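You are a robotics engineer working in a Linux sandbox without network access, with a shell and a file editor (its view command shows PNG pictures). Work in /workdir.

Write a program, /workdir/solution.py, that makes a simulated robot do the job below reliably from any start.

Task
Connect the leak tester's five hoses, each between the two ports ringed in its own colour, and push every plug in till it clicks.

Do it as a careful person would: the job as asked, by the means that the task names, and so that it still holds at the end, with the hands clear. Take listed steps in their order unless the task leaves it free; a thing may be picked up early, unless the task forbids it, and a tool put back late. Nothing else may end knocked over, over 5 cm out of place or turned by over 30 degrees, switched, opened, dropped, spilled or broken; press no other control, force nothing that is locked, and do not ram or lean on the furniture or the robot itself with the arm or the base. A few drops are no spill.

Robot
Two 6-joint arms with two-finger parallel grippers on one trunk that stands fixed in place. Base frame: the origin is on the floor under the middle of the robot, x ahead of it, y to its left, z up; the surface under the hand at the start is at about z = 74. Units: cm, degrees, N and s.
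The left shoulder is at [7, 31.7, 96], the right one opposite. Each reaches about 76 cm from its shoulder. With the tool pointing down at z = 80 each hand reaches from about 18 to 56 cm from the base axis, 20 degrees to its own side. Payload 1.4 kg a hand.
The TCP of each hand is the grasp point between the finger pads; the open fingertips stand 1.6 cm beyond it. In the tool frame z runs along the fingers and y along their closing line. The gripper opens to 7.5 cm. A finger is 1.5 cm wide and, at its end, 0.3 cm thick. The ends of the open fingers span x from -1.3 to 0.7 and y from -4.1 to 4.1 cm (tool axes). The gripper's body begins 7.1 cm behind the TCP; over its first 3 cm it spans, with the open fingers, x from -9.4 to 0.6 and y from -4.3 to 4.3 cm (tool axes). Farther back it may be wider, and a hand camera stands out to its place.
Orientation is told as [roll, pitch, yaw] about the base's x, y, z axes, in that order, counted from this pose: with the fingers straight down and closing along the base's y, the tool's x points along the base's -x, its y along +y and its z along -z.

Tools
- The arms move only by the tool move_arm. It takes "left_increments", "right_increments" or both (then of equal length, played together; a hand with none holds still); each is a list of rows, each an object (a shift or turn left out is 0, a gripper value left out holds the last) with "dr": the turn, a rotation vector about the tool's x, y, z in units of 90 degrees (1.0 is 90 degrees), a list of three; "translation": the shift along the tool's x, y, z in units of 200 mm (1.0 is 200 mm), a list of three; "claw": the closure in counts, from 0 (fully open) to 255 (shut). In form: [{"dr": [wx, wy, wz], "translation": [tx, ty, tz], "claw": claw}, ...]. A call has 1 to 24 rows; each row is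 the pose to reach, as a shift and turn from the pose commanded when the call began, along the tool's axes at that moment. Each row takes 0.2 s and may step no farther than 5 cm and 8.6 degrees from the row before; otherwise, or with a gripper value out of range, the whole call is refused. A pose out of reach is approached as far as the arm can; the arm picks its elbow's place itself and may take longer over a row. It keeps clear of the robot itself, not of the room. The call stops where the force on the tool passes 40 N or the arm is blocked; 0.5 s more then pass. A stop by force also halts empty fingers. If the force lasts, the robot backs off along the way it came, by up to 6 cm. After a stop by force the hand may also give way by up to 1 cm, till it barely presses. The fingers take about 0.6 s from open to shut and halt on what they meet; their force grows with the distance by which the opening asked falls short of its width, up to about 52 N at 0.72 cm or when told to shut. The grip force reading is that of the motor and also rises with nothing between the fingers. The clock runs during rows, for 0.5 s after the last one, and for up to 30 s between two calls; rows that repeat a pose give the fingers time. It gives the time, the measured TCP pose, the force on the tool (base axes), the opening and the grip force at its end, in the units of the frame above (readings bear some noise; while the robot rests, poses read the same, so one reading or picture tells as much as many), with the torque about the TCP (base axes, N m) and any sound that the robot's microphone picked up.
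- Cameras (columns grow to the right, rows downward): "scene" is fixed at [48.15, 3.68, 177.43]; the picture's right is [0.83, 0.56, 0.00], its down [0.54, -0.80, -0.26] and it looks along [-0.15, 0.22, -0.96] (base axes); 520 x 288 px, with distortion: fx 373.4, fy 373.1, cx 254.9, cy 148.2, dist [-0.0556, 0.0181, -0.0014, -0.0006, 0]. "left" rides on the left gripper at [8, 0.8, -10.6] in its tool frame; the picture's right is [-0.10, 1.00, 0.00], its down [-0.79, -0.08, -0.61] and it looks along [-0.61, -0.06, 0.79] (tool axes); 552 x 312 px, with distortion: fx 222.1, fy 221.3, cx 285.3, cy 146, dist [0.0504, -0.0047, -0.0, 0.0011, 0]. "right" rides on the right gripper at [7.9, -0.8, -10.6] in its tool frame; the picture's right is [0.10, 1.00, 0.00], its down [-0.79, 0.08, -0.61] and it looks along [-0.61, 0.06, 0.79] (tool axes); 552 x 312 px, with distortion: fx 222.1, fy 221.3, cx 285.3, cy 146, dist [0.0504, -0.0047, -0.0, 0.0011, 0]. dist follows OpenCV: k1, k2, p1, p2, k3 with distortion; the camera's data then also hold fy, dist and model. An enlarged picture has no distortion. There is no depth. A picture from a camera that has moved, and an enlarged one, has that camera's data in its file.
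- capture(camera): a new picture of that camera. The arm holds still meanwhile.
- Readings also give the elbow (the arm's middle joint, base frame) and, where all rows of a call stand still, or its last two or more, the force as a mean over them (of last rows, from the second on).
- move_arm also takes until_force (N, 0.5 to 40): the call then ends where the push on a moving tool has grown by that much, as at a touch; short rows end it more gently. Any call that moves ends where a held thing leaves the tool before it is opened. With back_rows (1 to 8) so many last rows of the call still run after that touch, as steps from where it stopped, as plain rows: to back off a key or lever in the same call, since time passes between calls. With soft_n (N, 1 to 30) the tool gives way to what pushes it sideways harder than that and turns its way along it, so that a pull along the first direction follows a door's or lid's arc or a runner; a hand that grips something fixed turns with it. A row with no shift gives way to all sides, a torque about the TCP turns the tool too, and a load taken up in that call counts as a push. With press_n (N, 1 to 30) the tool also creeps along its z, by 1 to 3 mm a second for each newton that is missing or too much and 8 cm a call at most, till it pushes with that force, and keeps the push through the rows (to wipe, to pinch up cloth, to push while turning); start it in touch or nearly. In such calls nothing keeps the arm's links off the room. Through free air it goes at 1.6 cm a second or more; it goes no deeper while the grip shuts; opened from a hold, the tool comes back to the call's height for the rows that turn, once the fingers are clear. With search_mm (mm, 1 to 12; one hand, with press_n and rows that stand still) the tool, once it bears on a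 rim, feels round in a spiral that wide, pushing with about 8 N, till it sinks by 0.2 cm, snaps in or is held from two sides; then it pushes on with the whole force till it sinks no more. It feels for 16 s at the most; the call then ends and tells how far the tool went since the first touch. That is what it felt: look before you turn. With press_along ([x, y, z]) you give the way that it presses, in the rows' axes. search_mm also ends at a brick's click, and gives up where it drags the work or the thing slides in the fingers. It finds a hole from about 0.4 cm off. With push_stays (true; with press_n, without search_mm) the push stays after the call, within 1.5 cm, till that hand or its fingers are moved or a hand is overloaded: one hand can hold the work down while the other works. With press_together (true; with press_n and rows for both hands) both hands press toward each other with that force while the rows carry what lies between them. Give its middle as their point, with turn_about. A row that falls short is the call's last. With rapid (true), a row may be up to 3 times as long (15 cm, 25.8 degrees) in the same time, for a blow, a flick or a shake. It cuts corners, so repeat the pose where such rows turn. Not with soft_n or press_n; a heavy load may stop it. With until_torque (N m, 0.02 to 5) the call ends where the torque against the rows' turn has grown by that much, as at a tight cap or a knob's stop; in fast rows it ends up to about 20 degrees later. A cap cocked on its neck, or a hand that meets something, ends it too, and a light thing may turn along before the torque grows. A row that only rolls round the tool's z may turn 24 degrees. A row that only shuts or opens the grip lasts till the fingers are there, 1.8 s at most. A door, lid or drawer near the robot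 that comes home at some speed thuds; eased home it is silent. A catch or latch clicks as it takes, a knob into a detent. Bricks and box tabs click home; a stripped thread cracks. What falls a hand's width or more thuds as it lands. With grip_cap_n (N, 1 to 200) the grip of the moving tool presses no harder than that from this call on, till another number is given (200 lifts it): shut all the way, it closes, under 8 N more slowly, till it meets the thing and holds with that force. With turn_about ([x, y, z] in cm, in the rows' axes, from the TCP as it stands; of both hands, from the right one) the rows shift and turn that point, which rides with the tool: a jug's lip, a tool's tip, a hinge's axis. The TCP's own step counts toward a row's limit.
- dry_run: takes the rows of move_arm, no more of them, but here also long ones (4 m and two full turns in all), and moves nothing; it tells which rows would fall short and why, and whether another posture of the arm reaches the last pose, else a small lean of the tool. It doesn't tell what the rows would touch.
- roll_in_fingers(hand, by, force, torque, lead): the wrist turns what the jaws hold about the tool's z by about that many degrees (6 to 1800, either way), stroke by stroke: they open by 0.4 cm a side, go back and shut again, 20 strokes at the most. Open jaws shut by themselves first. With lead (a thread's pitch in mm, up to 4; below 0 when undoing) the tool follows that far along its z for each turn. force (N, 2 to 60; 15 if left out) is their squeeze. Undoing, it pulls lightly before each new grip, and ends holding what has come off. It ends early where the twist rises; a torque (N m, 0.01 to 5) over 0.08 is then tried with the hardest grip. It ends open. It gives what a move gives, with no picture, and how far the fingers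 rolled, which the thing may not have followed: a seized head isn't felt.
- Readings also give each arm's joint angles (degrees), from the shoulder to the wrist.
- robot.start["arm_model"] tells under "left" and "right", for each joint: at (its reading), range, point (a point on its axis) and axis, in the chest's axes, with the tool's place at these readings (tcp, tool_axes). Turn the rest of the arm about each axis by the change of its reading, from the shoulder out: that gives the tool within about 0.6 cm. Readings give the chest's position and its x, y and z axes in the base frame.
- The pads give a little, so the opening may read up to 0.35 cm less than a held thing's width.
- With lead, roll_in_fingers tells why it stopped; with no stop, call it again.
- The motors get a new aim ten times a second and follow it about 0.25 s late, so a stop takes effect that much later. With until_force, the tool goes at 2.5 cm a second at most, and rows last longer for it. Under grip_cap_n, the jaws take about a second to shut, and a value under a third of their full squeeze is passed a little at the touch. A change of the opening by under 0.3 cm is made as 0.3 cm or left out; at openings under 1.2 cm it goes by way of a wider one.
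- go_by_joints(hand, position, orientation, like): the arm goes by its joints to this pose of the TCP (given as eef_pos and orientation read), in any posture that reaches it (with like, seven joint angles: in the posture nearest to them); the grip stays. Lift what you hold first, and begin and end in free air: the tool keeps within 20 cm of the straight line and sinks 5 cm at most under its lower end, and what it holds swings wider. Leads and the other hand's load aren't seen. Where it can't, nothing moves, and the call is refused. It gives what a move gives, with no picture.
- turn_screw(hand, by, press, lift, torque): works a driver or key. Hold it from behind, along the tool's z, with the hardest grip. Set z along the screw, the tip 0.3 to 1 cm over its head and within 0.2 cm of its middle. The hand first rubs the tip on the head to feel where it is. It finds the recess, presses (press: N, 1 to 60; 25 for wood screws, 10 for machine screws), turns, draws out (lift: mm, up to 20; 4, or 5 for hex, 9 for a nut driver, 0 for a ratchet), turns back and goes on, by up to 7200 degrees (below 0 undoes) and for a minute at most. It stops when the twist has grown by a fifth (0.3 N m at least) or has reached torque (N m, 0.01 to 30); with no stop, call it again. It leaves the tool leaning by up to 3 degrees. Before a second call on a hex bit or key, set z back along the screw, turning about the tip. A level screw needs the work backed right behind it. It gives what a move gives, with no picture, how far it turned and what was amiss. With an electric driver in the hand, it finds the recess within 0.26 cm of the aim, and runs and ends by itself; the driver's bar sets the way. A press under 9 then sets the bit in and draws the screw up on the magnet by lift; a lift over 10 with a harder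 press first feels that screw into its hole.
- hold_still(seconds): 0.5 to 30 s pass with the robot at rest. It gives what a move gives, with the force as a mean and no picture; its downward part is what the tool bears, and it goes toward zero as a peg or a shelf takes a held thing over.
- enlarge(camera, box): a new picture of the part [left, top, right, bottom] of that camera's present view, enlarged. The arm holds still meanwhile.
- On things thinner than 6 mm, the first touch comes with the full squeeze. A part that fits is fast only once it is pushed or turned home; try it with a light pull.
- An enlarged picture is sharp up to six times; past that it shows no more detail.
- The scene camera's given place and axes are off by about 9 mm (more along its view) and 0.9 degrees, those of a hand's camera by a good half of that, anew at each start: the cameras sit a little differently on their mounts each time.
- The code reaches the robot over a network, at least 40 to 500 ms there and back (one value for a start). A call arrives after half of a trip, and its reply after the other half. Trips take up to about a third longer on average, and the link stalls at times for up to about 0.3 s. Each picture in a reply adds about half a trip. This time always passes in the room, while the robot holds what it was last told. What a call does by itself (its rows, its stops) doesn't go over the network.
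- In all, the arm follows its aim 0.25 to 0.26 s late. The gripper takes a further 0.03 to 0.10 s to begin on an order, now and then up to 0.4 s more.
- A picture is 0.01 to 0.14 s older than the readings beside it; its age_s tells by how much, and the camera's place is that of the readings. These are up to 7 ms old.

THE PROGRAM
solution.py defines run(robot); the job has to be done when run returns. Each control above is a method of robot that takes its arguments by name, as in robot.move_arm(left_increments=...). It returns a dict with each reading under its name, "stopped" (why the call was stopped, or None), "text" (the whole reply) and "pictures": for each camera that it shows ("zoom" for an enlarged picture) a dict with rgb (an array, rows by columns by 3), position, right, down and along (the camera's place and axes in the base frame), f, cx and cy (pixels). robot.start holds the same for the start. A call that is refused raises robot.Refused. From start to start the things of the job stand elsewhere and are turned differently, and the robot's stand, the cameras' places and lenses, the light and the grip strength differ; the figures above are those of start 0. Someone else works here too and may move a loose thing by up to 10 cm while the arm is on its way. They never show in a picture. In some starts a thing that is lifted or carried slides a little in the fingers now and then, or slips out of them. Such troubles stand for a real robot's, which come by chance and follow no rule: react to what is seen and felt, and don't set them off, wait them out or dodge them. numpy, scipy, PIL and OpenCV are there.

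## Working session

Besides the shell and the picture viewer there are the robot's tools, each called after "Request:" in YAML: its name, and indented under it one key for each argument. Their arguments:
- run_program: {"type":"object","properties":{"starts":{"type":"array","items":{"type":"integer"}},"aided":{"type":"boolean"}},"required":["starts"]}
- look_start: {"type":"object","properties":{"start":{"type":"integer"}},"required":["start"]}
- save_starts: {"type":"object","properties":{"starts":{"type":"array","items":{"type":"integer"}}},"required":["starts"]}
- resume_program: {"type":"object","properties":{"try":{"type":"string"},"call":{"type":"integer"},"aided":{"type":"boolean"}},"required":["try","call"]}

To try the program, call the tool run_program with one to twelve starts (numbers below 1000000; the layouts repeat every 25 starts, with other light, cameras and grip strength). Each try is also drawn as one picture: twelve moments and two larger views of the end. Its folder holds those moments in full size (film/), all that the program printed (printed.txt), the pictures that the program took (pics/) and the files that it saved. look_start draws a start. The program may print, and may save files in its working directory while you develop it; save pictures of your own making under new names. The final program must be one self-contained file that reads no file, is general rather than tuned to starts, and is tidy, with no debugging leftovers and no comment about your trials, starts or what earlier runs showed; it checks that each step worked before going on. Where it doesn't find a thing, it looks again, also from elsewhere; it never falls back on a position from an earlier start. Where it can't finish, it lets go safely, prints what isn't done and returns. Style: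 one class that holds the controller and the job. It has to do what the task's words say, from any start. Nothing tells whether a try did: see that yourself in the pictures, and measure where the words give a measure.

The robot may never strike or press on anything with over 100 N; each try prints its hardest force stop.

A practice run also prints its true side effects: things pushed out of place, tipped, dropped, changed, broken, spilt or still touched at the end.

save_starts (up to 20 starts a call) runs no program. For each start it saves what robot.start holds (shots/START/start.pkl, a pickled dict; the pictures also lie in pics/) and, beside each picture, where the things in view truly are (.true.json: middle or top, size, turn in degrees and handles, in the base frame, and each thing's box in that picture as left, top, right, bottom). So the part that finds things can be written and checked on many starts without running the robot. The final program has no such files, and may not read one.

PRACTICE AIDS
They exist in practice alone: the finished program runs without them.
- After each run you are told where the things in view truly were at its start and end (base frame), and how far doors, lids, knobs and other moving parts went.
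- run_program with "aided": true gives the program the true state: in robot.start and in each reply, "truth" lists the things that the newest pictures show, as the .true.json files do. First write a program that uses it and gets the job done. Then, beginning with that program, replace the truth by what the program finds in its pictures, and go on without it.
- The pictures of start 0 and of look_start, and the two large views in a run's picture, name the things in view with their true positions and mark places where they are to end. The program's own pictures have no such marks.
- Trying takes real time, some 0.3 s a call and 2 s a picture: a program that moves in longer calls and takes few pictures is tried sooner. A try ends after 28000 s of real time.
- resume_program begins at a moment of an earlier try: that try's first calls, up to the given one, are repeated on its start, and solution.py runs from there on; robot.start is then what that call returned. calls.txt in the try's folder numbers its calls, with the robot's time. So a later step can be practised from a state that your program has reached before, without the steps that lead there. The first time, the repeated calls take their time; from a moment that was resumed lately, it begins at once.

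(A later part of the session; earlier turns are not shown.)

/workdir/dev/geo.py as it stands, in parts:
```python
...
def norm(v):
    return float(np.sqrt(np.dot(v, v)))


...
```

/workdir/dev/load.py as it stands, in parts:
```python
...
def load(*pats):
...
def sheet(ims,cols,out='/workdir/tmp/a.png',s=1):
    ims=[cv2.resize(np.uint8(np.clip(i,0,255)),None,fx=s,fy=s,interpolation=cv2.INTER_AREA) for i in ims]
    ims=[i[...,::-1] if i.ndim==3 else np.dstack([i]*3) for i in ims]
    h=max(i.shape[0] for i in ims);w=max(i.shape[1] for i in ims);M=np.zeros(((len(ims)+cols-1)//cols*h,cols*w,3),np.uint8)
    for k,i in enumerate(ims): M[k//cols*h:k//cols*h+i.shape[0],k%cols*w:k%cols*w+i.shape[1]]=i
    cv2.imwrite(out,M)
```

View /workdir/runs/031_start2/film.png

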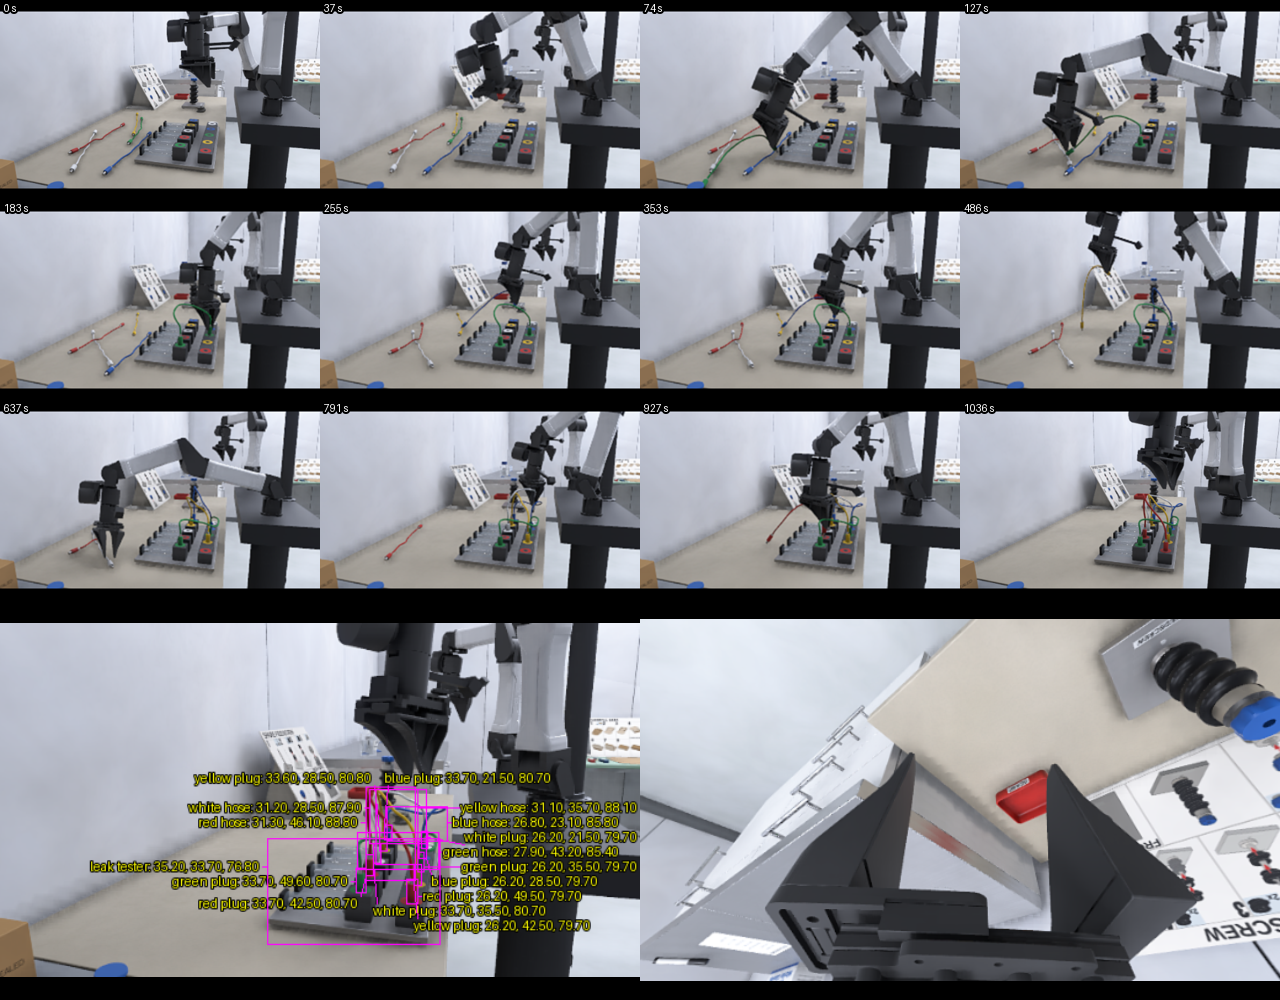

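```bash
cd /workdir; for s in 16 3 14 11 24 20; do python3 dev/s.py "031_start$s"; done; for s in 16 9 2 3 14 11 24 20; do grep -o ' t [0-9.]* w [0-9]*' runs/031_start$s/log.txt | tail -1; done; ls -la --time-style=full-iso runs/031_start*/film.png
```

```text
#### 031_start16
31(0) B[25,-1 h-89 d0] φ64 C C φ15 φ15 OK21
73(1) B[29,-15 h-10 d41] F F φ4 φ4 x33(-0.4,0.1,-0.8) φ3 x21(0.2,0.1,0.1) φ4 OK33
141(2) G[26,-9 h87 d0] at(0.5,1.0,-1.4) T165:something keeps hand off green plug
167(2) Y[30,-2 h85 d0] at(0.5,0.9,-1.4) T190:something keeps hand off yellow plug
192(2) R[41,-7 h-87 d0] c6 at(0.1,-0.6,-0.3) φ88 C C φ18 φ18 OK27
249(3) R[29,11 h2 d50] c5 F F φ-17? F F-0.7 φ-4? F F φ-6? F F φ-5? T319:red does not stand up in fingers
324(3) R[30,8 h-17 d49] c4 F F φ0 F F φ5 φ5 OK21
383(4) W[30,4 h-92 d0] φ65 C C φ20 φ20 x27(-0.7,-0.1,-0.5) φ20 OK21
442(5) W[30,3 h10 d28] hov1.0(0.6,0.3) F F φ4 φ4~ OK27
485(6) G[26,-9 h87 d0] φ65 C C φ13 φ16~ !526:the tool changed by as much as was asked OK21 hooked [0.5, 0.2, -0.4]
530(7) G[30,11 h-9 d46] c4 F F φ5 φ5 x21(0.1,-0.1,-0.3) φ5 x21(0.1,0.0,-0.2) φ5 OK33
598(8) Y[30,-2 h92 d0] φ61 C C φ18 φ18 OK27
649(9) Y[30,-12 h34 d19] hov0.7(-0.0,-0.0) F F-1.1 φ-16? F F φ-13? F-0.8 F-1.0 φ-6? F F-0.9 φ-14? T710:yellow does not stand up in fingers
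714(9) Y[27,-7 h34 d35] F F φ-12? F0.4 F F φ8 φ17? x33(-0.6,-0.4,-1.5) φ12~ x33(-0.1,0.1,-1.2) φ8~ x33(-0.5,-0.4,-1.4) φ-14~ F-1.4 F-1.2 φ8 φ10~ x21(-0.6,-0.5,-1.5) φ10~ x21(-0.5,-0.6,-1.3) φ7~ x33(-0.3,-0.3,-1.4) φ10~ x21(-0.5,-0.4,-1.5) φ9~ x33(-0.4,-0.3,-1.3) T901:yellow did not click
908(9) Y[23,-10 h-78 d34] F F φ0 F F φ0~ F F φ-2~ F F φ-2? T963:yellow does not stand up in fingers
967(9) anew yellow (1, 1) unplug 8 [ 0.08 -0. 0.35] set() !976:heard: pop unplug 14 [1.51 0. 2.01] {'pop'} φ11 φ12 OK21
997(9) Y[24,-4 h-53 d22] F F φ-3~ F F φ-4 F F φ-2 F F φ3 φ4~ x33(-0.3,-0.2,-1.6) φ4~ x33(-0.2,-0.0,-2.0) φ5~ x33(-0.5,-0.3,-1.6) φ4~ x33(-0.6,-0.4,-1.6) φ5~ x33(-0.5,-0.2,-1.5) φ5~ x33(-0.1,-0.3,-1.8) φ3~ x33(-0.1,-0.1,-1.7) φ5~ x33(-0.7,-0.5,-1.8) φ4~ x33(-0.4,-0.1,-1.4) T1177:yellow did not click
1181(9) Y[20,-4 h-63 d66] hov0.7(-0.6,-0.9) T1193:yellow was missed
1196(9) Y[22,-7 h-65 d18] T1201:yellow is out of reach
1204(9) anew yellow (1, 1) unplug 8 [ 0.05 -0.07 0.27] set() !1215:heard: pop unplug 14 [ 0.99 -0.11 1.93] {'pop'} φ11~ φ12 x33(-0.8,-0.0,-1.1) φ13 x21(0.1,0.1,-0.1) φ12~ OK27
1263(9) Y[26,-8 h-65 d0] F F φ13 φ13 x33(-0.1,0.0,-0.6) back(1.1,1.0,1.2) φ12 x21(0.0,-0.0,0.1) φ13 x33(-0.3,-0.2,-0.8) φ12 x33(-0.1,-0.0,-1.1) φ12 x21(0.1,0.0,-0.4) φ13 x21(-0.1,-0.1,-0.2) φ11 OK27
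1401(10)
#### 031_start3
31(0) G[28,-8 h87 d0] φ63 C C φ21 φ20 OK21
78(1) G[29,13 h27 d59] hov0.5(-0.3,-0.0) c8 T83:green has moved
86(1) G[29,13 h-4 d58] c7 T102:green was missed
105(1) G[31,12 h-12 d46] c6 T117:green was missed
120(1) anew green (1, 4) unplug 8 [0.04 0.06 0.19] {'snap'} !129:heard: pop unplug 14 [1.49 1.22 3.47] {'pop', 'snap'} φ10 φ10 OK21
147(1) G[30,14 h0 d40] c5 at(-0.3,0.1,-0.6) T161:green was missed
164(1) G[32,13 h-6 d42] c7 F F φ4 φ4 x21(-0.2,-0.2,-0.4) φ4 OK21
216(2) Y[31,-5 h87 d1] φ62 C C φ28 φ30 OK21
262(3) Y[31,-0 h25 d22] F F φ2 φ8~ x33(-0.3,-0.3,-1.4) φ9~ x27(-0.8,-0.5,-1.4) φ8 x7(-0.6,-0.5,-1.4) φ10~ x27(-0.7,-0.6,-1.5) φ9~ x7(-0.7,-0.4,-1.2) φ8~ x14(-0.7,-0.4,-1.5) φ8~ x7(-0.8,-0.6,-1.4) φ8~ x14(-0.6,-0.4,-1.5) φ8~ x7(-0.7,-0.5,-1.4) T400:yellow did not click
405(3) Y[29,-5 h-51 d46] F F0.5 F φ-2 F-0.8 F φ-1~ F F φ-2 F-0.8 F-0.7 φ1~ φ-1 F F φ-2 F F φ3 φ4 x33(-0.3,-0.3,-1.2) φ3 OK21
531(4) B[25,2 h-84 d0] F0.5 F0.4 F F-1.3 φ-8? F F φ-9? F F φ-8~ F F φ-10~ T596:blue does not stand up in fingers
602(4) B[30,-12 h-12 d6] F F φ-4? F F φ-5? F F φ-4? F F φ-16~ T666:blue does not stand up in fingers
672(4) B[27,6 h40 d4] F F φ-4? F F φ-1? F F φ-1? F F φ-16? T735:blue does not stand up in fingers
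741(4) R[42,-0 h-58 d0] c3 φ64 C C φ19 φ20 !794:the tool changed by as much as was asked OK21 hooked [-0.3, -0.3, -0.6]
798(5) R[32,11 h-1 d24] back(0.6,0.0,1.8) F F T824:has left fingers
826(5) R[24,19 h58 d58] c7 F0.8 F0.5 F F φ13 φ14 x33(-0.5,-0.4,-1.0) φ14 OK27
895(6) W[33,-0 h-87 d0] c3 φ69 C C φ16 φ15 OK21
941(7) W[21,-3 h-92 d-14] hov0.9(-1.2,0.1) c4 T947:white has moved
#### 031_start14
29(0) G[24,-12 h93 d0] c3 φ66 C C φ37 φ37 OK21
76(1) G[30,12 h-11 d42] hov0.8(-1.1,-1.1) c9 T88:green was missed
91(1) G[31,10 h-8 d42] hov1.2(-0.9,0.6) c8 T105:green was missed
108(1) G[31,7 h-8 d32] c7 F F φ4 φ4 OK21
152(2) B[27,-4 h-89 d0] c5 φ70 C C φ25 φ25 OK21
196(3) B[29,-7 h31 d39] hov1.0(0.1,0.5) c5 F0.5 F F φ6 φ6 OK21
238(4) R[30,-16 h-80 d1] φ62 C C φ30 φ11~ x27(-1.1,-0.5,-0.9) φ30 x21(-0.6,-0.1,-0.3) φ29 x21(-0.7,-0.1,-0.3) φ0 OK21
320(5) R[31,15 h3 d34] c8 F F φ-14~ F0.5 F F φ-9 F F φ-8 F F φ-9 T378:red does not stand up in fingers
382(5) !383:heard: thud R[28,14 h46 d50] hov0.5(0.3,1.1) c8 T388:red has moved
391(5) R[29,14 h45 d34] hov1.5(-0.6,0.3) c6 T404:red was missed
407(5) anew red (1, 3) unplug 8 [ 0.14 -0.12 0.32] {'snap'} !416:heard: pop unplug 14 [1.78 0.9 3.88] {'pop', 'snap'} φ13 φ13 x33(-0.7,-0.3,-1.1) φ16 OK21
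449(5) R[24,13 h-46 d36] c4 F F φ-6? F F φ-4~ F F φ-4 F F φ-3~ T507:red does not stand up in fingers
511(5) R[21,12 h-22 d53] c6 F0.8 F0.5 F F φ-2 F F φ-1 F F φ-2 F F φ-1 T584:red does not stand up in fingers
588(5) R[22,3 h-67 d9] hov0.0(1.2,1.1) T594:red has moved
597(5) anew red (1, 3) unplug 8 [0.08 0.08 0.75] {'snap'} !608:heard: pop unplug 14 [1.42 0.64 3.25] {'snap', 'pop'} φ12 φ12 OK21
624(5) R[22,10 h-26 d20] T628:red is out of reach
631(5) R[22,10 h-26 d21] c5 F0.6 F0.7 F F φ2 φ-0 x33(-0.6,-0.4,-1.6) φ1~ x33(-0.5,-0.2,-1.5) φ0 F F0.4 F φ1 φ3~ x33(-0.4,-0.3,-1.4) φ4~ x33(-0.8,-0.6,-1.8) φ1 F F φ1 F F φ2 φ2 x33(-0.2,-0.0,-1.3) φ2 OK21
797(6) Y[27,-19 h90 d0] c6 !819:the held thing left the tool T819:arm stopped: stopped in row 5 (left hand): he
#### 031_start11
31(0) G[26,-5 h72 d0] F F φ-6~ F F φ-16? F F φ-11? F F φ-6? T89:green does not stand up in fingers
94(0) B[26,3 h-70 d0] F0.4 F F φ1 F F φ1 F F φ0 F F φ0~ T155:blue does not stand up in fingers
160(0) B[30,14 h-30 d16] hov1.5(0.8,-0.1) !174:rce on the tool passed its limit at 40 N T174:arm stopped: stopped in row 4 (right hand): f
177(0) T188:yellow was lost from sight
191(0) B[30,13 h-30 d16] hov1.5(-0.6,-0.0) F F0.5 F φ2 φ2 x33(-0.4,0.1,-1.1) φ2 x27(0.1,0.0,-0.5) φ3 x27(-0.0,0.1,-0.3) φ3 x33(-0.3,0.0,-1.0) φ3 x33(-0.3,0.1,-0.9) φ4 OK33
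302(1) T323:no loose in sight: blue
327(1) T342:no loose in sight: blue
346(1) T361:no loose in sight: blue
366(1) anew blue (1, 0) unplug 8 [ 0.06 -0.01 0.32] {'snap'} !375:heard: pop unplug 14 [ 2.05 -0.63 3.65] {'snap', 'pop'} φ9 φ9 x33(-0.7,0.1,-1.3) φ9 x33(-0.4,-0.0,-0.9) φ8 x33(-0.3,-0.0,-0.8) φ8 x33(-0.5,0.2,-0.8) φ8 x33(-0.5,0.1,-1.0) φ9 OK21
469(1) T490:no loose in sight: blue
493(1) T508:no loose in sight: blue
513(1) T528:no loose in sight: blue
#### 031_start24 G[27,-13 h77 d0] fetch->29,-12 rg-0.3 B[27,-1 h-81 d0] fetch->29,-3 rg-0.4 follow(3.0,1.9,-7.4) follow(1.3,-0.7,3.7)
97(0) B[25,-2 h-80 d0] F F φ-9? F F φ-16? F F φ-3? F F φ-4~ T153:blue does not stand up in fingers
158(0) R[28,2 h-67 d0] φ65 C C φ-3? F F φ29~ φ28~ ring(0.7,-0.1,-0.2) x27(-0.5,-0.7,-0.3) φ29 x27(-0.5,-0.7,-0.8) φ28~ OK21
231(1) R[29,9 h33 d50] c5 F0.5 F F φ8 φ9~ x33(-0.3,-0.5,-1.1) φ9~ x21(-0.1,-0.0,0.4) φ-1~ F-0.7 F φ8 φ11~ OK21
306(2) W[31,-1 h-87 d0] φ65~ C C φ16~ φ14? OK21
351(3) W[31,2 h-5 d34] F F φ-1? F F φ1? F F φ3? F F φ3? T404:white does not stand up in fingers
408(3) W[30,-1 h-12 d34] F F φ-11? F F φ-8? F F φ-16? F F φ-18? T464:white does not stand up in fingers
468(3) W[30,-2 h-13 d28] F F φ-13? F0.4 F F φ-14? F0.5 F F φ-9? F0.5 F F φ-10? T524:white does not stand up in fingers
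528(3) anew white (1, 2) unplug 8 [ 0.03 -0.03 0.39] {'snap'} !537:heard: pop unplug 14 [1.52 0.49 2.17] {'pop', 'snap'} φ-15? F0.7 F F φ47? F F φ44~ C C φ21? F0.5 F F φ43? T581:white does not stand up in fingers
586(2) B[31,-20 h2 d0] F F-0.7 φ12? F F φ2? F-0.7 F φ1? F F-0.8 φ18? T644:blue does not stand up in fingers
649(2) Y[33,-4 h98 d0] φ64 C C φ28 φ30? OK21
692(3) Y[26,-17 h8 d37] F0.6 F F φ3~ φ13? x33(-0.3,-0.4,-1.6) φ13~ x21(-0.0,0.0,0.1) φ-13~ F F φ-3? F F φ-12? F F φ19? F F φ12? T793:yellow does not stand up in fingers
797(3) Y[22,-7 h-62 d52] T803:yellow is out of reach
806(3) T821:no loose in sight: yellow
824(3) anew yellow (1, 1) !832:heard: pop unplug 8 [ 0.32 -0.04 1.15] {'pop'} φ11~ φ11 OK21
849(3) Y[22,-5 h-53 d38] T853:yellow is out of reach
#### 031_start20
35(0) G[29,-9 h84 d0] φ61 C C φ30 φ29 x27(-1.0,0.1,-1.1) φ28 x27(-1.0,0.0,-0.7) φ30 OK21
107(1) G[29,13 h-4 d44] c6 F0.6 F0.5 F F φ19 φ19 x21(-0.3,0.1,-0.4) φ19 OK27
168(2) B[25,2 h-92 d2] φ63 C C φ17 φ17 x33(-0.8,-0.1,-1.0) φ17 x33(-0.7,-0.1,-0.9) φ17 x33(-0.8,-0.2,-1.0) φ17 x33(-0.8,-0.0,-0.9) φ17 x27(-0.9,0.1,-0.7) φ17 x27(-0.8,0.2,-0.7) φ17 x27(-0.5,0.1,-0.7) φ17 x21(-0.3,-0.0,-0.1) φ17 OK21
322(3) B[32,-10 h7 d27] at(0.1,0.1,-0.6) T339:blue was missed
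342(3) B[32,-9 h2 d26] F F0.5 F φ4 φ4 OK27
388(4) Y[27,-7 h94 d0] φ64 C C φ6 φ4 !437:the tool changed by as much as was asked OK21 hooked [0.6, -0.9, -1.3]
441(5) Y[32,-8 h-3 d33] c4 F F φ21 φ21 OK21
483(6) R[31,5 h-88 d0] c5 !500:rce on the tool passed its limit at 40 N T500:arm stopped: stopped in row 4 (right hand): f
503(6) R[31,5 h-88 d0] c5 back(-1.1,-0.3,-0.9) !519: was blocked (hand on something outside) T519:arm stopped: stopped in row 4 (right hand): a
522(6) R[32,4 h-87 d0] hov1.5(1.2,0.3) c5 T538:red has moved
543(6) R[32,4 h-87 d0] hov1.5(1.1,0.8) c5 !574:rce on the tool passed its limit at 40 N T574:arm stopped: stopped in row 4 (right hand): f
577(6) R[32,37 h81 d-1] fetch->26,27 c10 rg-0.3 F0.5 F F φ7? F F φ12? F F φ9? F F φ12? T649:red does not stand up in fingers
654(6) R[30,-14 h26 d10] F F φ-3 F F φ-3 F F φ-2 F F φ-2 T711:red does not stand up in fingers
716(6) R[29,-14 h0 d8] hov1.5(-0.8,0.1) F F0.5 F φ-7? F F φ1~ φ0~ F F φ0? F F φ0? F F φ1? F F φ1~ φ2? x33(-0.0,-0.4,-1.9) φ12? x33(-0.2,-0.2,-2.0) φ-13? x33(-0.3,-0.3,-1.9) φ0~ F F φ1~ F F φ0? F F φ1~ F F φ1? T889:red does not stand up in fingers
894(6) R[27,12 h68 d0] hov1.4(-0.8,-0.3) F F φ5~ φ4 x33(-0.8,-0.4,-1.5) φ5~ x33(-0.6,-0.2,-1.8) φ5~ x33(-0.6,-0.2,-1.5) φ4~ x33(-0.6,-0.2,-1.9) φ4~ x33(-0.6,-0.2,-1.8) φ8~ x33(-0.5,-0.2,-2.3) φ4~ x33(-0.7,-0.4,-1.9) φ5~ x33(-0.4,-0.3,-2.4) φ-1~ T1033:red did not click
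1040(6) R[30,-5 h-18 d0] F F φ6~ φ5~ x33(-0.7,-0.3,-1.9) φ-0 F F φ6 φ0 F F φ1 φ5 x33(-0.7,-0.4,-1.8) φ0 F F φ6~ φ1 x33(-0.5,-0.2,-1.6) φ7 x33(-1.0,-0.3,-2.0) φ1 F F φ6 φ7~ x7(-0.7,-0.3,-1.0) T1191:red did not click
 t 1851.2 w 5120
 t 894.3 w 1651
 t 1036.0 w 2576
 t 1340.5 w 3050
 t 1255.1 w 3051
 t 727.2 w 1642
 t 1116.5 w 2663
 t 1912.4 w 4576
-rw-r--r-- 1 agent agent 1231011 1970-01-01 00:00:00.000000000 +0000 runs/031_start11/film.png
-rw-r--r-- 1 agent agent 1242283 1970-01-01 00:00:00.000000000 +0000 runs/031_start14/film.png
-rw-r--r-- 1 agent agent 1263290 1970-01-01 00:00:00.000000000 +0000 runs/031_start16/film.png
-rw-r--r-- 1 agent agent 1288367 1970-01-01 00:00:00.000000000 +0000 runs/031_start2/film.png
-rw-r--r-- 1 agent agent 1229429 1970-01-01 00:00:00.000000000 +0000 runs/031_start20/film.png
-rw-r--r-- 1 agent agent 1206247 1970-01-01 00:00:00.000000000 +0000 runs/031_start24/film.png
-rw-r--r-- 1 agent agent 1250741 1970-01-01 00:00:00.000000000 +0000 runs/031_start3/film.png
-rw-r--r-- 1 agent agent 1263486 1970-01-01 00:00:00.000000000 +0000 runs/031_start9/film.png
```

```bash
cd /workdir; cat dev/plug.py; cat dev/v.py dev/m.py dev/p.py; cat tmp/t18.py
```

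```text
def ramp(value, none, full):
    return np.clip((value - none) / (full - none), 0, 1)


def likeness(view, colour):
    """How surely each pixel of a white-balanced view has a hose's colour, from 0 to 1."""
    hue, saturation, value = cv2.split(cv2.cvtColor(cv2.GaussianBlur(view.rgb, (0, 0), .8) / 255, cv2.COLOR_RGB2HSV))
    if colour == 'white':
        sure = ramp(saturation, .115, .045) * ramp(value / np.median(value), .5, .75)
    else:
        middle, spread, rich = dict(red=(0, 14, .48), yellow=(47, 9, .48), green=(135, 35, .36), blue=(218, 22, .44))[colour]
        sure = ramp(saturation, .46 * rich, rich) * ramp(np.abs(wrap(hue - middle)), spread + 8, spread) * ramp(value, .05, .12)
    return np.float32(sure)


def closed(view, sure, distance):
    """Fills the gap that the metal ferrule leaves between a sleeve and its hose."""
    size = 2 * int(.25 * view.f / distance + .5) + 1
    mask = np.uint8(sure > .5)
    return np.maximum(sure, cv2.morphologyEx(mask, cv2.MORPH_CLOSE, cv2.getStructuringElement(cv2.MORPH_ELLIPSE, (size, size))) - mask)


def spot_sleeves(view, sure, height):
    """Pixels at the middles of blobs that are about as thick as a plug's sleeve at a height."""
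    pixels = np.stack(np.meshgrid(np.arange(sure.shape[1]), np.arange(sure.shape[0])), -1)
    away = (on_plane(view, pixels, height) - view.origin) @ view.axes[:, 2]
    depth = cv2.distanceTransform(np.uint8(closed(view, sure, np.median(away)) > .5), cv2.DIST_L2, cv2.DIST_MASK_PRECISE) - .5
    radius = depth * away / view.f
    peak = ndimage.maximum_filter(radius, int(2.6 * view.f / np.median(away)) + 1)
    labels, _ = ndimage.label(radius > np.maximum(.64 * SLEEVE_RADIUS, .75 * peak))
    spots = []
    for k, box in enumerate(ndimage.find_objects(labels)):
        core = np.where(labels[box] == k + 1, radius[box], 0)
        extent = np.hypot(*core.shape) * away[box].mean() / view.f
        if .72 * SLEEVE_RADIUS < core.max() < 1.9 * SLEEVE_RADIUS and extent < 9:
            weight = np.maximum(core - .75 * core.max(), 0)[..., None]
            spots.append((pixels[box] * weight).sum((0, 1)) / weight.sum())
    return spots


def outline_axes(view, middles, axes):
    """For each plug: its tip direction, the way to its outline's side and the way that its front end bulges."""
    to_camera = view.origin - middles
    side = np.cross(axes, to_camera)
    side /= np.linalg.norm(side, axis=1)[:, None] + 1e-9
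    return np.stack([axes, side, np.cross(side, axes) * -np.sign((axes * to_camera).sum(1))[:, None]], 1)


def score_plugs(view, sure, middles, axes):
    """How well plugs with these sleeve middles and tip directions suit a view: 1.5 at best."""
    frames = outline_axes(view, middles, axes)
    sure = closed(view, sure, norm(middles[0] - view.origin))

    def shown(places):
        return sample(sure, project(view, middles[:, None] + np.array(places, float) @ frames))

    inside = shown([(s, t, 0) for s in (-1.05, -.5, 0, .5, 1.05) for t in (-.5, 0, .5)]
                   + [(s * 1.15, t, s * .3) for s in (-1, 1) for t in (-.42, .42)])
    outside = shown([(s, t, 0) for s in (-1.1, -.4, .4, 1.1) for t in (-.95, .95)]
                    + [(s * 1.6, t, s * .5) for s in (-1, 1) for t in (-.62, .62)] * 2)
    hose = shown([(s, t, 0) for s in (-2.5, -3, -3.5) for t in (-.25, 0, .25)]).reshape(-1, 3, 3).max(2)
    ahead = shown([(s, 0, .3) for s in (3, 3.5)])
    return inside.mean(1) - outside.mean(1) + .5 * (hose.mean(1) - ahead.mean(1))


def directions(dips, step=10):
    return np.array([level(h) * cos(radians(dip)) - UP * sin(radians(dip)) for dip in dips for h in range(0, 360, step)])


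def resting_height(axes):
    """Height of the sleeve's middle over a level floor that the plug touches."""
    down, flat = np.abs(axes[..., 2]), np.hypot(axes[..., 0], axes[..., 1])
    return np.maximum(SLEEVE_MIDDLE * down + NIPPLE_RADIUS * flat, (SLEEVE_MIDDLE - SLEEVE_FRONT) * down + SLEEVE_RADIUS * flat)


def spot_plugs(view, colour, table, dips=(0,)):
    """Score, sleeve middle and tip direction of the plugs that a view seems to show resting on the table."""
    sure = likeness(view, colour)
    axes = np.repeat(directions(dips), 3, 0)
    slides = np.resize([-.3, 0, .3], len(axes))[:, None] * axes
    found = []
    for pixel in spot_sleeves(view, sure, table + 1):
        middles = on_plane(view, pixel, table + resting_height(axes)[:, None]) + slides
        scores = score_plugs(view, sure, middles, axes)
        best = np.argmax(scores)
        if scores[best] > .85 and in_frame(view, pixel, 6):
            found.append((scores[best], middles[best], axes[best]))
    return sorted(found, key=lambda plug: -plug[0])


def plug_axes(axis):
    """Rows: the tip direction and two directions across it."""
    across = unit(cross(axis, UP if abs(axis[2]) < .8 else level(0)))
    return np.array([axis, across, cross(axis, across)])


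def sleeve_outline(view, middle, axis, count=56):
    """Points of the sleeve's outline in the plug's own axes, their pixels and their outward normals."""
    half = SLEEVE_MIDDLE - SLEEVE_FRONT
    around = np.linspace(0, 2 * np.pi, 48, endpoint=False)
    rims = np.concatenate([np.c_[np.full(48, s * (half - inset)), radius * np.cos(around), radius * np.sin(around)]
                           for s in (-1, 1) for inset, radius in ((0, SLEEVE_RADIUS - .1), (.1, SLEEVE_RADIUS))])
    pixels = project(view, middle + rims @ plug_axes(axis))
    hull = cv2.convexHull(np.float32(pixels), returnPoints=False).ravel()
    hull = np.r_[hull, hull[0]]
    edges = np.diff(pixels[hull], axis=0)
    lengths = np.linalg.norm(edges, axis=1) + 1e-9
    along = np.r_[0, np.cumsum(lengths)]
    stations = (np.arange(count) + .5) / count * along[-1]
    k = np.searchsorted(along, stations) - 1
    local = rims[hull[k]] + (rims[hull[k + 1]] - rims[hull[k]]) * ((stations - along[k]) / lengths[k])[:, None]
    normals = edges[k][:, ::-1] * [1, -1] / lengths[k, None]
    outline = project(view, middle + local @ plug_axes(axis))
    return local, outline, normals * np.sign(((outline - outline.mean(0)) * normals).sum())


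def fit_plug(views, images, middle, axis, reaches, prior, play=0.):
    """Fits the sleeve's outline to edges. Gives its middle, its tip direction and the share of the outline found.

    prior(middle, axis) gives further weighted misses; each view may be off by about play cm.
    """
    share = 0.
    for reach in reaches:
        own, marks = plug_axes(axis), []
        for view, image in zip(views, images):
            local, pixels, normals = sleeve_outline(view, middle, axis)
            scale = view.f / ((middle - view.origin) @ view.axes[:, 2])
            offsets, slopes = find_edges(image, pixels, normals, max(reach * scale, 1.5))
            side = own @ unit(cross(axis, view.origin - middle))
            near_end = local[:, 0] * (axis @ (view.origin - middle)) > 0
            hidden = (np.abs(local @ side) < .45) & (near_end | (image.ndim == 2))
            weight = ramp(slopes, *((.02, .1) if image.ndim == 2 else (2, 8))) * in_frame(view, pixels)
            marks.append((view, local[~hidden], (pixels + normals * offsets[:, None])[~hidden], normals[~hidden], weight[~hidden], scale))

        def posed(x):
            return middle + x[:3], own @ from_vector(x[3] * own[1] + x[4] * own[2]).T

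        def gaps(x):
            place, axes = posed(x)
            return [((project(view, place + local @ axes) - edge) * normals).sum(1) / scale + play * normals @ x[5 + 2 * k:7 + 2 * k]
                    for k, (view, local, edge, normals, _, scale) in enumerate(marks)]

        def misses(x):
            place, axes = posed(x)
            fits = [np.arcsinh(gap / noise) * mark[4] for gap, mark in zip(gaps(x), marks)]
            return np.concatenate([np.sign(f) * np.sqrt(2 * np.log1p(f * f / 2)) for f in fits] + [x[5:], prior(place, axes[0])])

        noise = max(reach / 4, .02)
        x = least_squares(misses, np.zeros(5 + 2 * len(views)), x_scale=[.1] * 3 + [3] * 2 + [1] * 2 * len(views), max_nfev=12).x
        share = np.mean([np.mean((np.abs(gap) < .05 + .7 / mark[5]) * (mark[4] > .3)) for gap, mark in zip(gaps(x), marks)])
        middle, axis = posed(x)[0], posed(x)[1][0]
    return middle, axis, share


def meet(lines):
    """Point nearest to two lines, each a point and a direction, and the gap between them."""
    (a, u), (b, v) = lines
    s, t = np.linalg.lstsq(np.c_[u, -v], b - a, rcond=None)[0]
    return (a + s * u + b + t * v) / 2, norm(a + s * u - b - t * v)


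def refine_plug(views, colour, middle, axis, table):
    """Fits a plug that rests on the table or above it."""
    resting = middle[2] < table + resting_height(axis) + .5

    def prior(place, way):
        height = place[2] - table - resting_height(way)
        return [min(height, 0) / .05, resting * height / .15, resting * (abs(axis[2]) < .2) * way[2] / .1]

    return fit_plug(views, [likeness(view, colour) for view in views], middle, axis, (.4, .15), prior, .1)[:2]


def match_plug(views, colour, guess, table, is_free):
    """Sleeve middle and tip direction of a plug that two of the views show at a free place near a guess, or None."""
    sures = [likeness(view, colour) for view in views]
    lines = [[(view.origin, rays(view, pixel)) for pixel in spot_sleeves(view, sure, guess[2])] for view, sure in zip(views, sures)]
    axes = np.repeat(directions((0, 15, 30, 45, 60, 75, -15)), 3, 0)
    slides = np.resize([-.3, 0, .3], len(axes))[:, None] * axes
    best = None
    for i, j in combinations(range(len(views)), 2):
        for pair in product(lines[i], lines[j]):
            middle, gap = meet(pair)
            if gap > 1 or not table - .5 < middle[2] < table + 16 or norm(middle - guess) > 14 or not is_free(middle):
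                continue
            scores = (score_plugs(views[i], sures[i], middle + slides, axes) + score_plugs(views[j], sures[j], middle + slides, axes)) / 2
            k = np.argmax(scores)
            merit = scores[k] - .02 * norm(middle - guess) - .15 * (middle[2] > table + 3.5)
            if scores[k] > .8 and (best is None or merit > best[0]):
                best = merit, [views[i], views[j]], middle + slides[k], axes[k]
    return best and refine_plug(best[1], colour, *best[2:], table)


def lean(axis):
    """Angle of a direction in tool axes from the fingers' own, towards the camera."""
    return degrees(atan2(axis[0], axis[2]))


def held_edges(view, tips, axes):
    """Pixels and normals of the edges of plugs that are held between the fingers."""
    side = np.cross(axes, view.origin - tips)
    side /= np.linalg.norm(side, axis=1)[:, None]
    frames = np.stack([-axes, np.cross(side, axes), side], 1)
    places, radii, angles, on_rim = HELD_EDGES.T
    pixels, further = (project(view, tips[:, None] + np.c_[s, radii * np.cos(a), radii * np.sin(a)] @ frames)
                       for s, a in ((places, np.radians(angles)), (places + .05 * (1 - on_rim), np.radians(angles + 3 * on_rim))))
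    normals = (further - pixels)[..., ::-1] * [1, -1]
    return pixels, normals / np.linalg.norm(normals, axis=2, keepdims=True)


def refine_held(view, image, tip, angle):
    """Fits a held plug's edges. Gives the share of them that was found, the tip and the tip direction."""
    x = np.r_[tip, angle, 0, 0]
    on_rim = HELD_EDGES[:, 3] > 0
    covered = np.sign(HELD_EDGES[:, 2]) * ~on_rim * (HELD_EDGES[:, 1] > .6)

    def axis_of(x):
        return turn((1, 0, 0), x[4]) @ turn((0, 1, 0), x[3]) @ UP

    def gaps(x):
        return ((held_edges(view, x[None, :3], axis_of(x)[None])[0][0] - edges) * normals).sum(1) + x[5] * covered

    def misses(x):
        fits = gaps(x) * weights / (reach / 5)
        off_pad = cross(x[:3] - PAD, axis_of(x))[1] - .3 * axis_of(x)[2]
        return np.r_[np.sign(fits) * np.sqrt(2 * np.log1p(fits ** 2 / 2)), x[1] / .3, x[4] / 1.5, x[5] / .7, off_pad / .13]

    for reach in (4, 3, 2, 2):
        pixels, normals = (part[0] for part in held_edges(view, x[None, :3], axis_of(x)[None]))
        offsets, steps = find_edges(image, pixels, normals, reach)
        edges, weights = pixels + normals * offsets[:, None], ramp(steps, 1, 4) * in_frame(view, pixels)
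        x = least_squares(misses, x, x_scale=[.1] * 3 + [2] * 3, max_nfev=8).x
    found = (np.abs(gaps(x)) < 1) & (weights > .3)
    return min(found.mean(), found[on_rim].mean()), x[:3], axis_of(x)


def fit_held(view, colour, expected):
    """Merit, tip and tip direction of the plug between the fingers, from a view in tool axes."""
    image = 60 * np.log(view.rgb + 12)
    slopes = [cv2.Sobel(cv2.GaussianBlur(image, (0, 0), 1.3), -1, *way) / 8 for way in ((1, 0), (0, 1))]
    leans = np.arange(np.clip(expected - 35, -15, 55), np.clip(expected + 35, 20, 90), 2.5)
    grid = np.array(list(product(leans, np.arange(1.5, 4.1, .08), (0, .3, .6))))
    axes, across = (np.c_[np.sin(angles), 0 * angles, np.cos(angles)] for angles in np.radians([grid[:, 0], grid[:, 0] - 90]))
    tips = PAD + grid[:, 1:2] * axes + grid[:, 2:] * across
    pixels, normals = held_edges(view, tips, axes)
    steps = np.linalg.norm(sample(slopes[0], pixels) * normals[..., :1] + sample(slopes[1], pixels) * normals[..., 1:], axis=2)
    facing = np.cross(axes, [0, -1, 0])[:, None] * np.array([[.7], [.7], [.7], [.4], [.4]])
    shown = sample(likeness(view, colour), project(view, tips[:, None] - axes[:, None] * np.array([[1.5], [2.5], [3.6], [.3], [4.3]]) + facing))
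    scores = np.sqrt(ramp(steps, 1, 12)).mean(1) + shown @ [.06, .06, .06, -.04, -.04]
    fits = []
    for _ in range(3):
        best = np.argmax(scores)
        share, tip, axis = refine_held(view, image, tips[best], grid[best, 0])
        fits.append((share + scores[best], share, tip, axis))
        scores[(np.abs(grid[:, 0] - grid[best, 0]) < 7) & (np.abs(grid[:, 1] - grid[best, 1]) < .3)] = -1
    merit, share, tip, axis = max(fits, key=lambda fit: fit[0])
    say('held', colour, 'score', round(merit - share, 2), 'share', round(share, 2), 'tip', tip, 'lean', np.array([lean(axis), -degrees(asin(axis[1]))]))  #dbg
    return merit, tip, axis
exec(open('/workdir/dev/load.py').read())
# usage: run tags a-b cols scale
a,b=[int(x) for x in sys.argv[3].split('-')]
D=[v for v in load(sys.argv[1]) if v.tag in sys.argv[2].split(',') and a<=v.n<=b]
ims=[]
for v in D:
    im=np.uint8(255*(v.rgb/255)**.8);cv2.putText(im,'%s %d %s'%(v.run[4:],v.n,v.tag),(3,16),0,.6,(255,0,255),1,cv2.LINE_AA);ims.append(im)
sheet(ims[:20],int(sys.argv[4]),s=float(sys.argv[5]))
import sys,glob,cv2,numpy as np,os
# usage: m.py out cols scale files...
out,cols,s=sys.argv[1],int(sys.argv[2]),float(sys.argv[3])
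ims=[]
for f in sys.argv[4:]:
    im=cv2.imread(f)
    im=cv2.resize(im,None,fx=s,fy=s,interpolation=cv2.INTER_CUBIC if s>1 else cv2.INTER_AREA)
    cv2.putText(im,os.path.basename(f)[:-4],(3,14),0,0.5,(255,0,255),1,cv2.LINE_AA)
    ims.append(im)
h=max(i.shape[0] for i in ims);w=max(i.shape[1] for i in ims)
rows=(len(ims)+cols-1)//cols
M=np.zeros((rows*h,cols*w,3),np.uint8)
for k,im in enumerate(ims):
    M[k//cols*h:k//cols*h+im.shape[0],k%cols*w:k%cols*w+im.shape[1]]=im
cv2.imwrite(out,M)
# usage: p.py run cols scale calls...   (a-b = range; montage of the pictures of these calls)
import sys,glob,re,cv2,numpy as np
run=glob.glob('/workdir/runs/'+sys.argv[1]+'*')[0];cols,s=int(sys.argv[2]),float(sys.argv[3])
ns=[int(m) for m in re.findall(r'\. (?:side|pic) (\d+)',open(run+'/log.txt').read())]
fs=sorted(glob.glob(run+'/pics/*zoom.png'),key=lambda f:int(f.split('/')[-1].split('_')[0]))
if len(fs)!=len(ns): print('count',len(fs),len(ns))
want=set()
for a in sys.argv[4:]:
    a=[int(v) for v in a.split('-')];want|=set(range(a[0],a[-1]+1))
ims=[]
for n,f in zip(ns,fs):
    if n in want:
        im=cv2.resize(cv2.imread(f),None,fx=s,fy=s,interpolation=cv2.INTER_AREA);cv2.putText(im,str(n),(3,14),0,0.5,(255,0,255),1,cv2.LINE_AA);ims.append(im)
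h=max(i.shape[0] for i in ims);w=max(i.shape[1] for i in ims);M=np.zeros(((len(ims)+cols-1)//cols*h,cols*w,3),np.uint8)
for k,im in enumerate(ims): M[k//cols*h:k//cols*h+im.shape[0],k%cols*w:k%cols*w+im.shape[1]]=im
cv2.imwrite('/workdir/tmp/a.png',M)
exec(open('/workdir/dev/load.py').read())
got=[]
say=lambda *a:got.append(a)
D=[v for v in load(*sys.argv[1].split(',')) if v.tag=='held']
ims=[];good=[];last=None
for v in D:
    name='%s:%d'%(v.run.split('start')[1],v.n)
    t=SimpleNamespace(rgb=v.rgb,f=v.f,centre=v.centre,origin=v.tool[0],axes=v.tool[1])
    T=[x for x in v.truth if x['name']==v.colour+' plug'];T=min(T,key=lambda x:norm(x['centre']-v.p)) if T else None
    if not T or norm(T['centre']-v.p)>5: continue
    key=(v.run,v.colour,len(v.seated),T['tilt']//3)
    if key==last: continue
    last=key
    got.clear(); r=fit_held(t,v.colour,lean(v.held[1]))
    g=got[-1];tip=g[7];a=turn((1,0,0),g[9][1])@turn((0,1,0),g[9][0])@UP
    dt=degrees(acos(-(v.R@a)[2]))-T['tilt']; dz=(v.p+v.R@tip)[2]-v.table-(T['centre'][2]-2.3*cos(radians(T['tilt']))-74)
    if r and abs(dt)<3.5 and abs(dz)<.35: good.append((g[3],g[5],dt,dz)); continue
    print(name,g[1],'ok' if r else '??',g[3],g[5],g[7],'φ%.0f exp %.0f'%(g[9][0],lean(v.held[1])),'true tilt',T['tilt'],'dt %.1f dz %.2f'%(dt,dz))
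    c=np.int32(project(t,tip-2.3*a));x0=np.clip(c[0]-45,0,452);y0=np.clip(c[1]-80,0,142)
    im=255*(np.clip(cv2.resize(v.rgb[y0:y0+170,x0:x0+90],None,fx=1.7,fy=1.7,interpolation=cv2.INTER_CUBIC),0,255)/255)**.65
    for p in held_edges(t,tip[None],a[None])[0][0]: cv2.circle(im,tuple(np.int32(((p-[x0,y0]+.5)*1.7-.5)*16)),12,(255,0,255),-1,cv2.LINE_AA,4)
    im=np.uint8(im);cv2.putText(im,name,(3,14),0,.5,(255,0,255),1,cv2.LINE_AA);ims.append(im)
G=np.array(good);print(len(G),'good; score',np.percentile(G[:,0],[0,10,50]),'share',np.percentile(G[:,1],[0,10,50]),'dt',G[:,2].std(),'dz',G[:,3].mean(),G[:,3].std())
sheet(ims[:27],9)
```

```bash
cd /workdir; cat dev/load.py; cat > tmp/t20.py <<'E'
exec(open('/workdir/dev/load.py').read())
# crops of held views with the true plug in tool axes (approx.)
ims=[]
for a in sys.argv[2:]:
    st,r=a.split(':'); lo,hi=[int(x) for x in r.split('-')]
    for v in load(sys.argv[1]+'_start'+st):
        if v.tag!='held' or not lo<=v.n<=hi: continue
        T=[x for x in v.truth if x['name']==v.colour+' plug'];T=min(T,key=lambda x:norm(x['centre']-v.p)) if T else None
        loc=(np.array(T['centre'])-v.p)@v.R if T else np.zeros(3)
        im=np.uint8(255*(np.clip(v.rgb[:,176:376],0,255)/255)**.7)
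        cv2.putText(im,'%s:%d'%(st,v.n),(3,14),0,.5,(255,0,255),1,cv2.LINE_AA)
        cv2.putText(im,'%.1f %.1f t%s o%.2f'%(loc[0],loc[2],T and T['tilt'],v.opening),(3,305),0,.45,(255,0,255),1,cv2.LINE_AA)
        ims.append(im)
sheet(ims[:24],8)
E
python3 tmp/t20.py 031 3:262-310 3:531-600 11:31-160 24:97-155 24:351-380
```

```text
import sys,glob,json,pickle,re,os,time
exec(''.join(open('/workdir/dev/'+f).read() for f in ('geo.py','parts.py','see.py','plug.py') if os.path.exists('/workdir/dev/'+f)))
np.set_printoptions(precision=2,suppress=True,linewidth=170)
def load(*pats):
    out=[]
    for pat in pats:
      for d in sorted(glob.glob('/workdir/runs/'+pat+'/data.pkl')):
        f=open(d,'rb')
        while True:
            try: v=SimpleNamespace(**pickle.load(f))
            except EOFError: break
            v.rgb=np.float32(v.rgb);v.run=d.split('/')[-2];out.append(v)
    return out
def sheet(ims,cols,out='/workdir/tmp/a.png',s=1):
    ims=[cv2.resize(np.uint8(np.clip(i,0,255)),None,fx=s,fy=s,interpolation=cv2.INTER_AREA) for i in ims]
    ims=[i[...,::-1] if i.ndim==3 else np.dstack([i]*3) for i in ims]
    h=max(i.shape[0] for i in ims);w=max(i.shape[1] for i in ims);M=np.zeros(((len(ims)+cols-1)//cols*h,cols*w,3),np.uint8)
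    for k,i in enumerate(ims): M[k//cols*h:k//cols*h+i.shape[0],k%cols*w:k%cols*w+i.shape[1]]=i
    cv2.imwrite(out,M)
```

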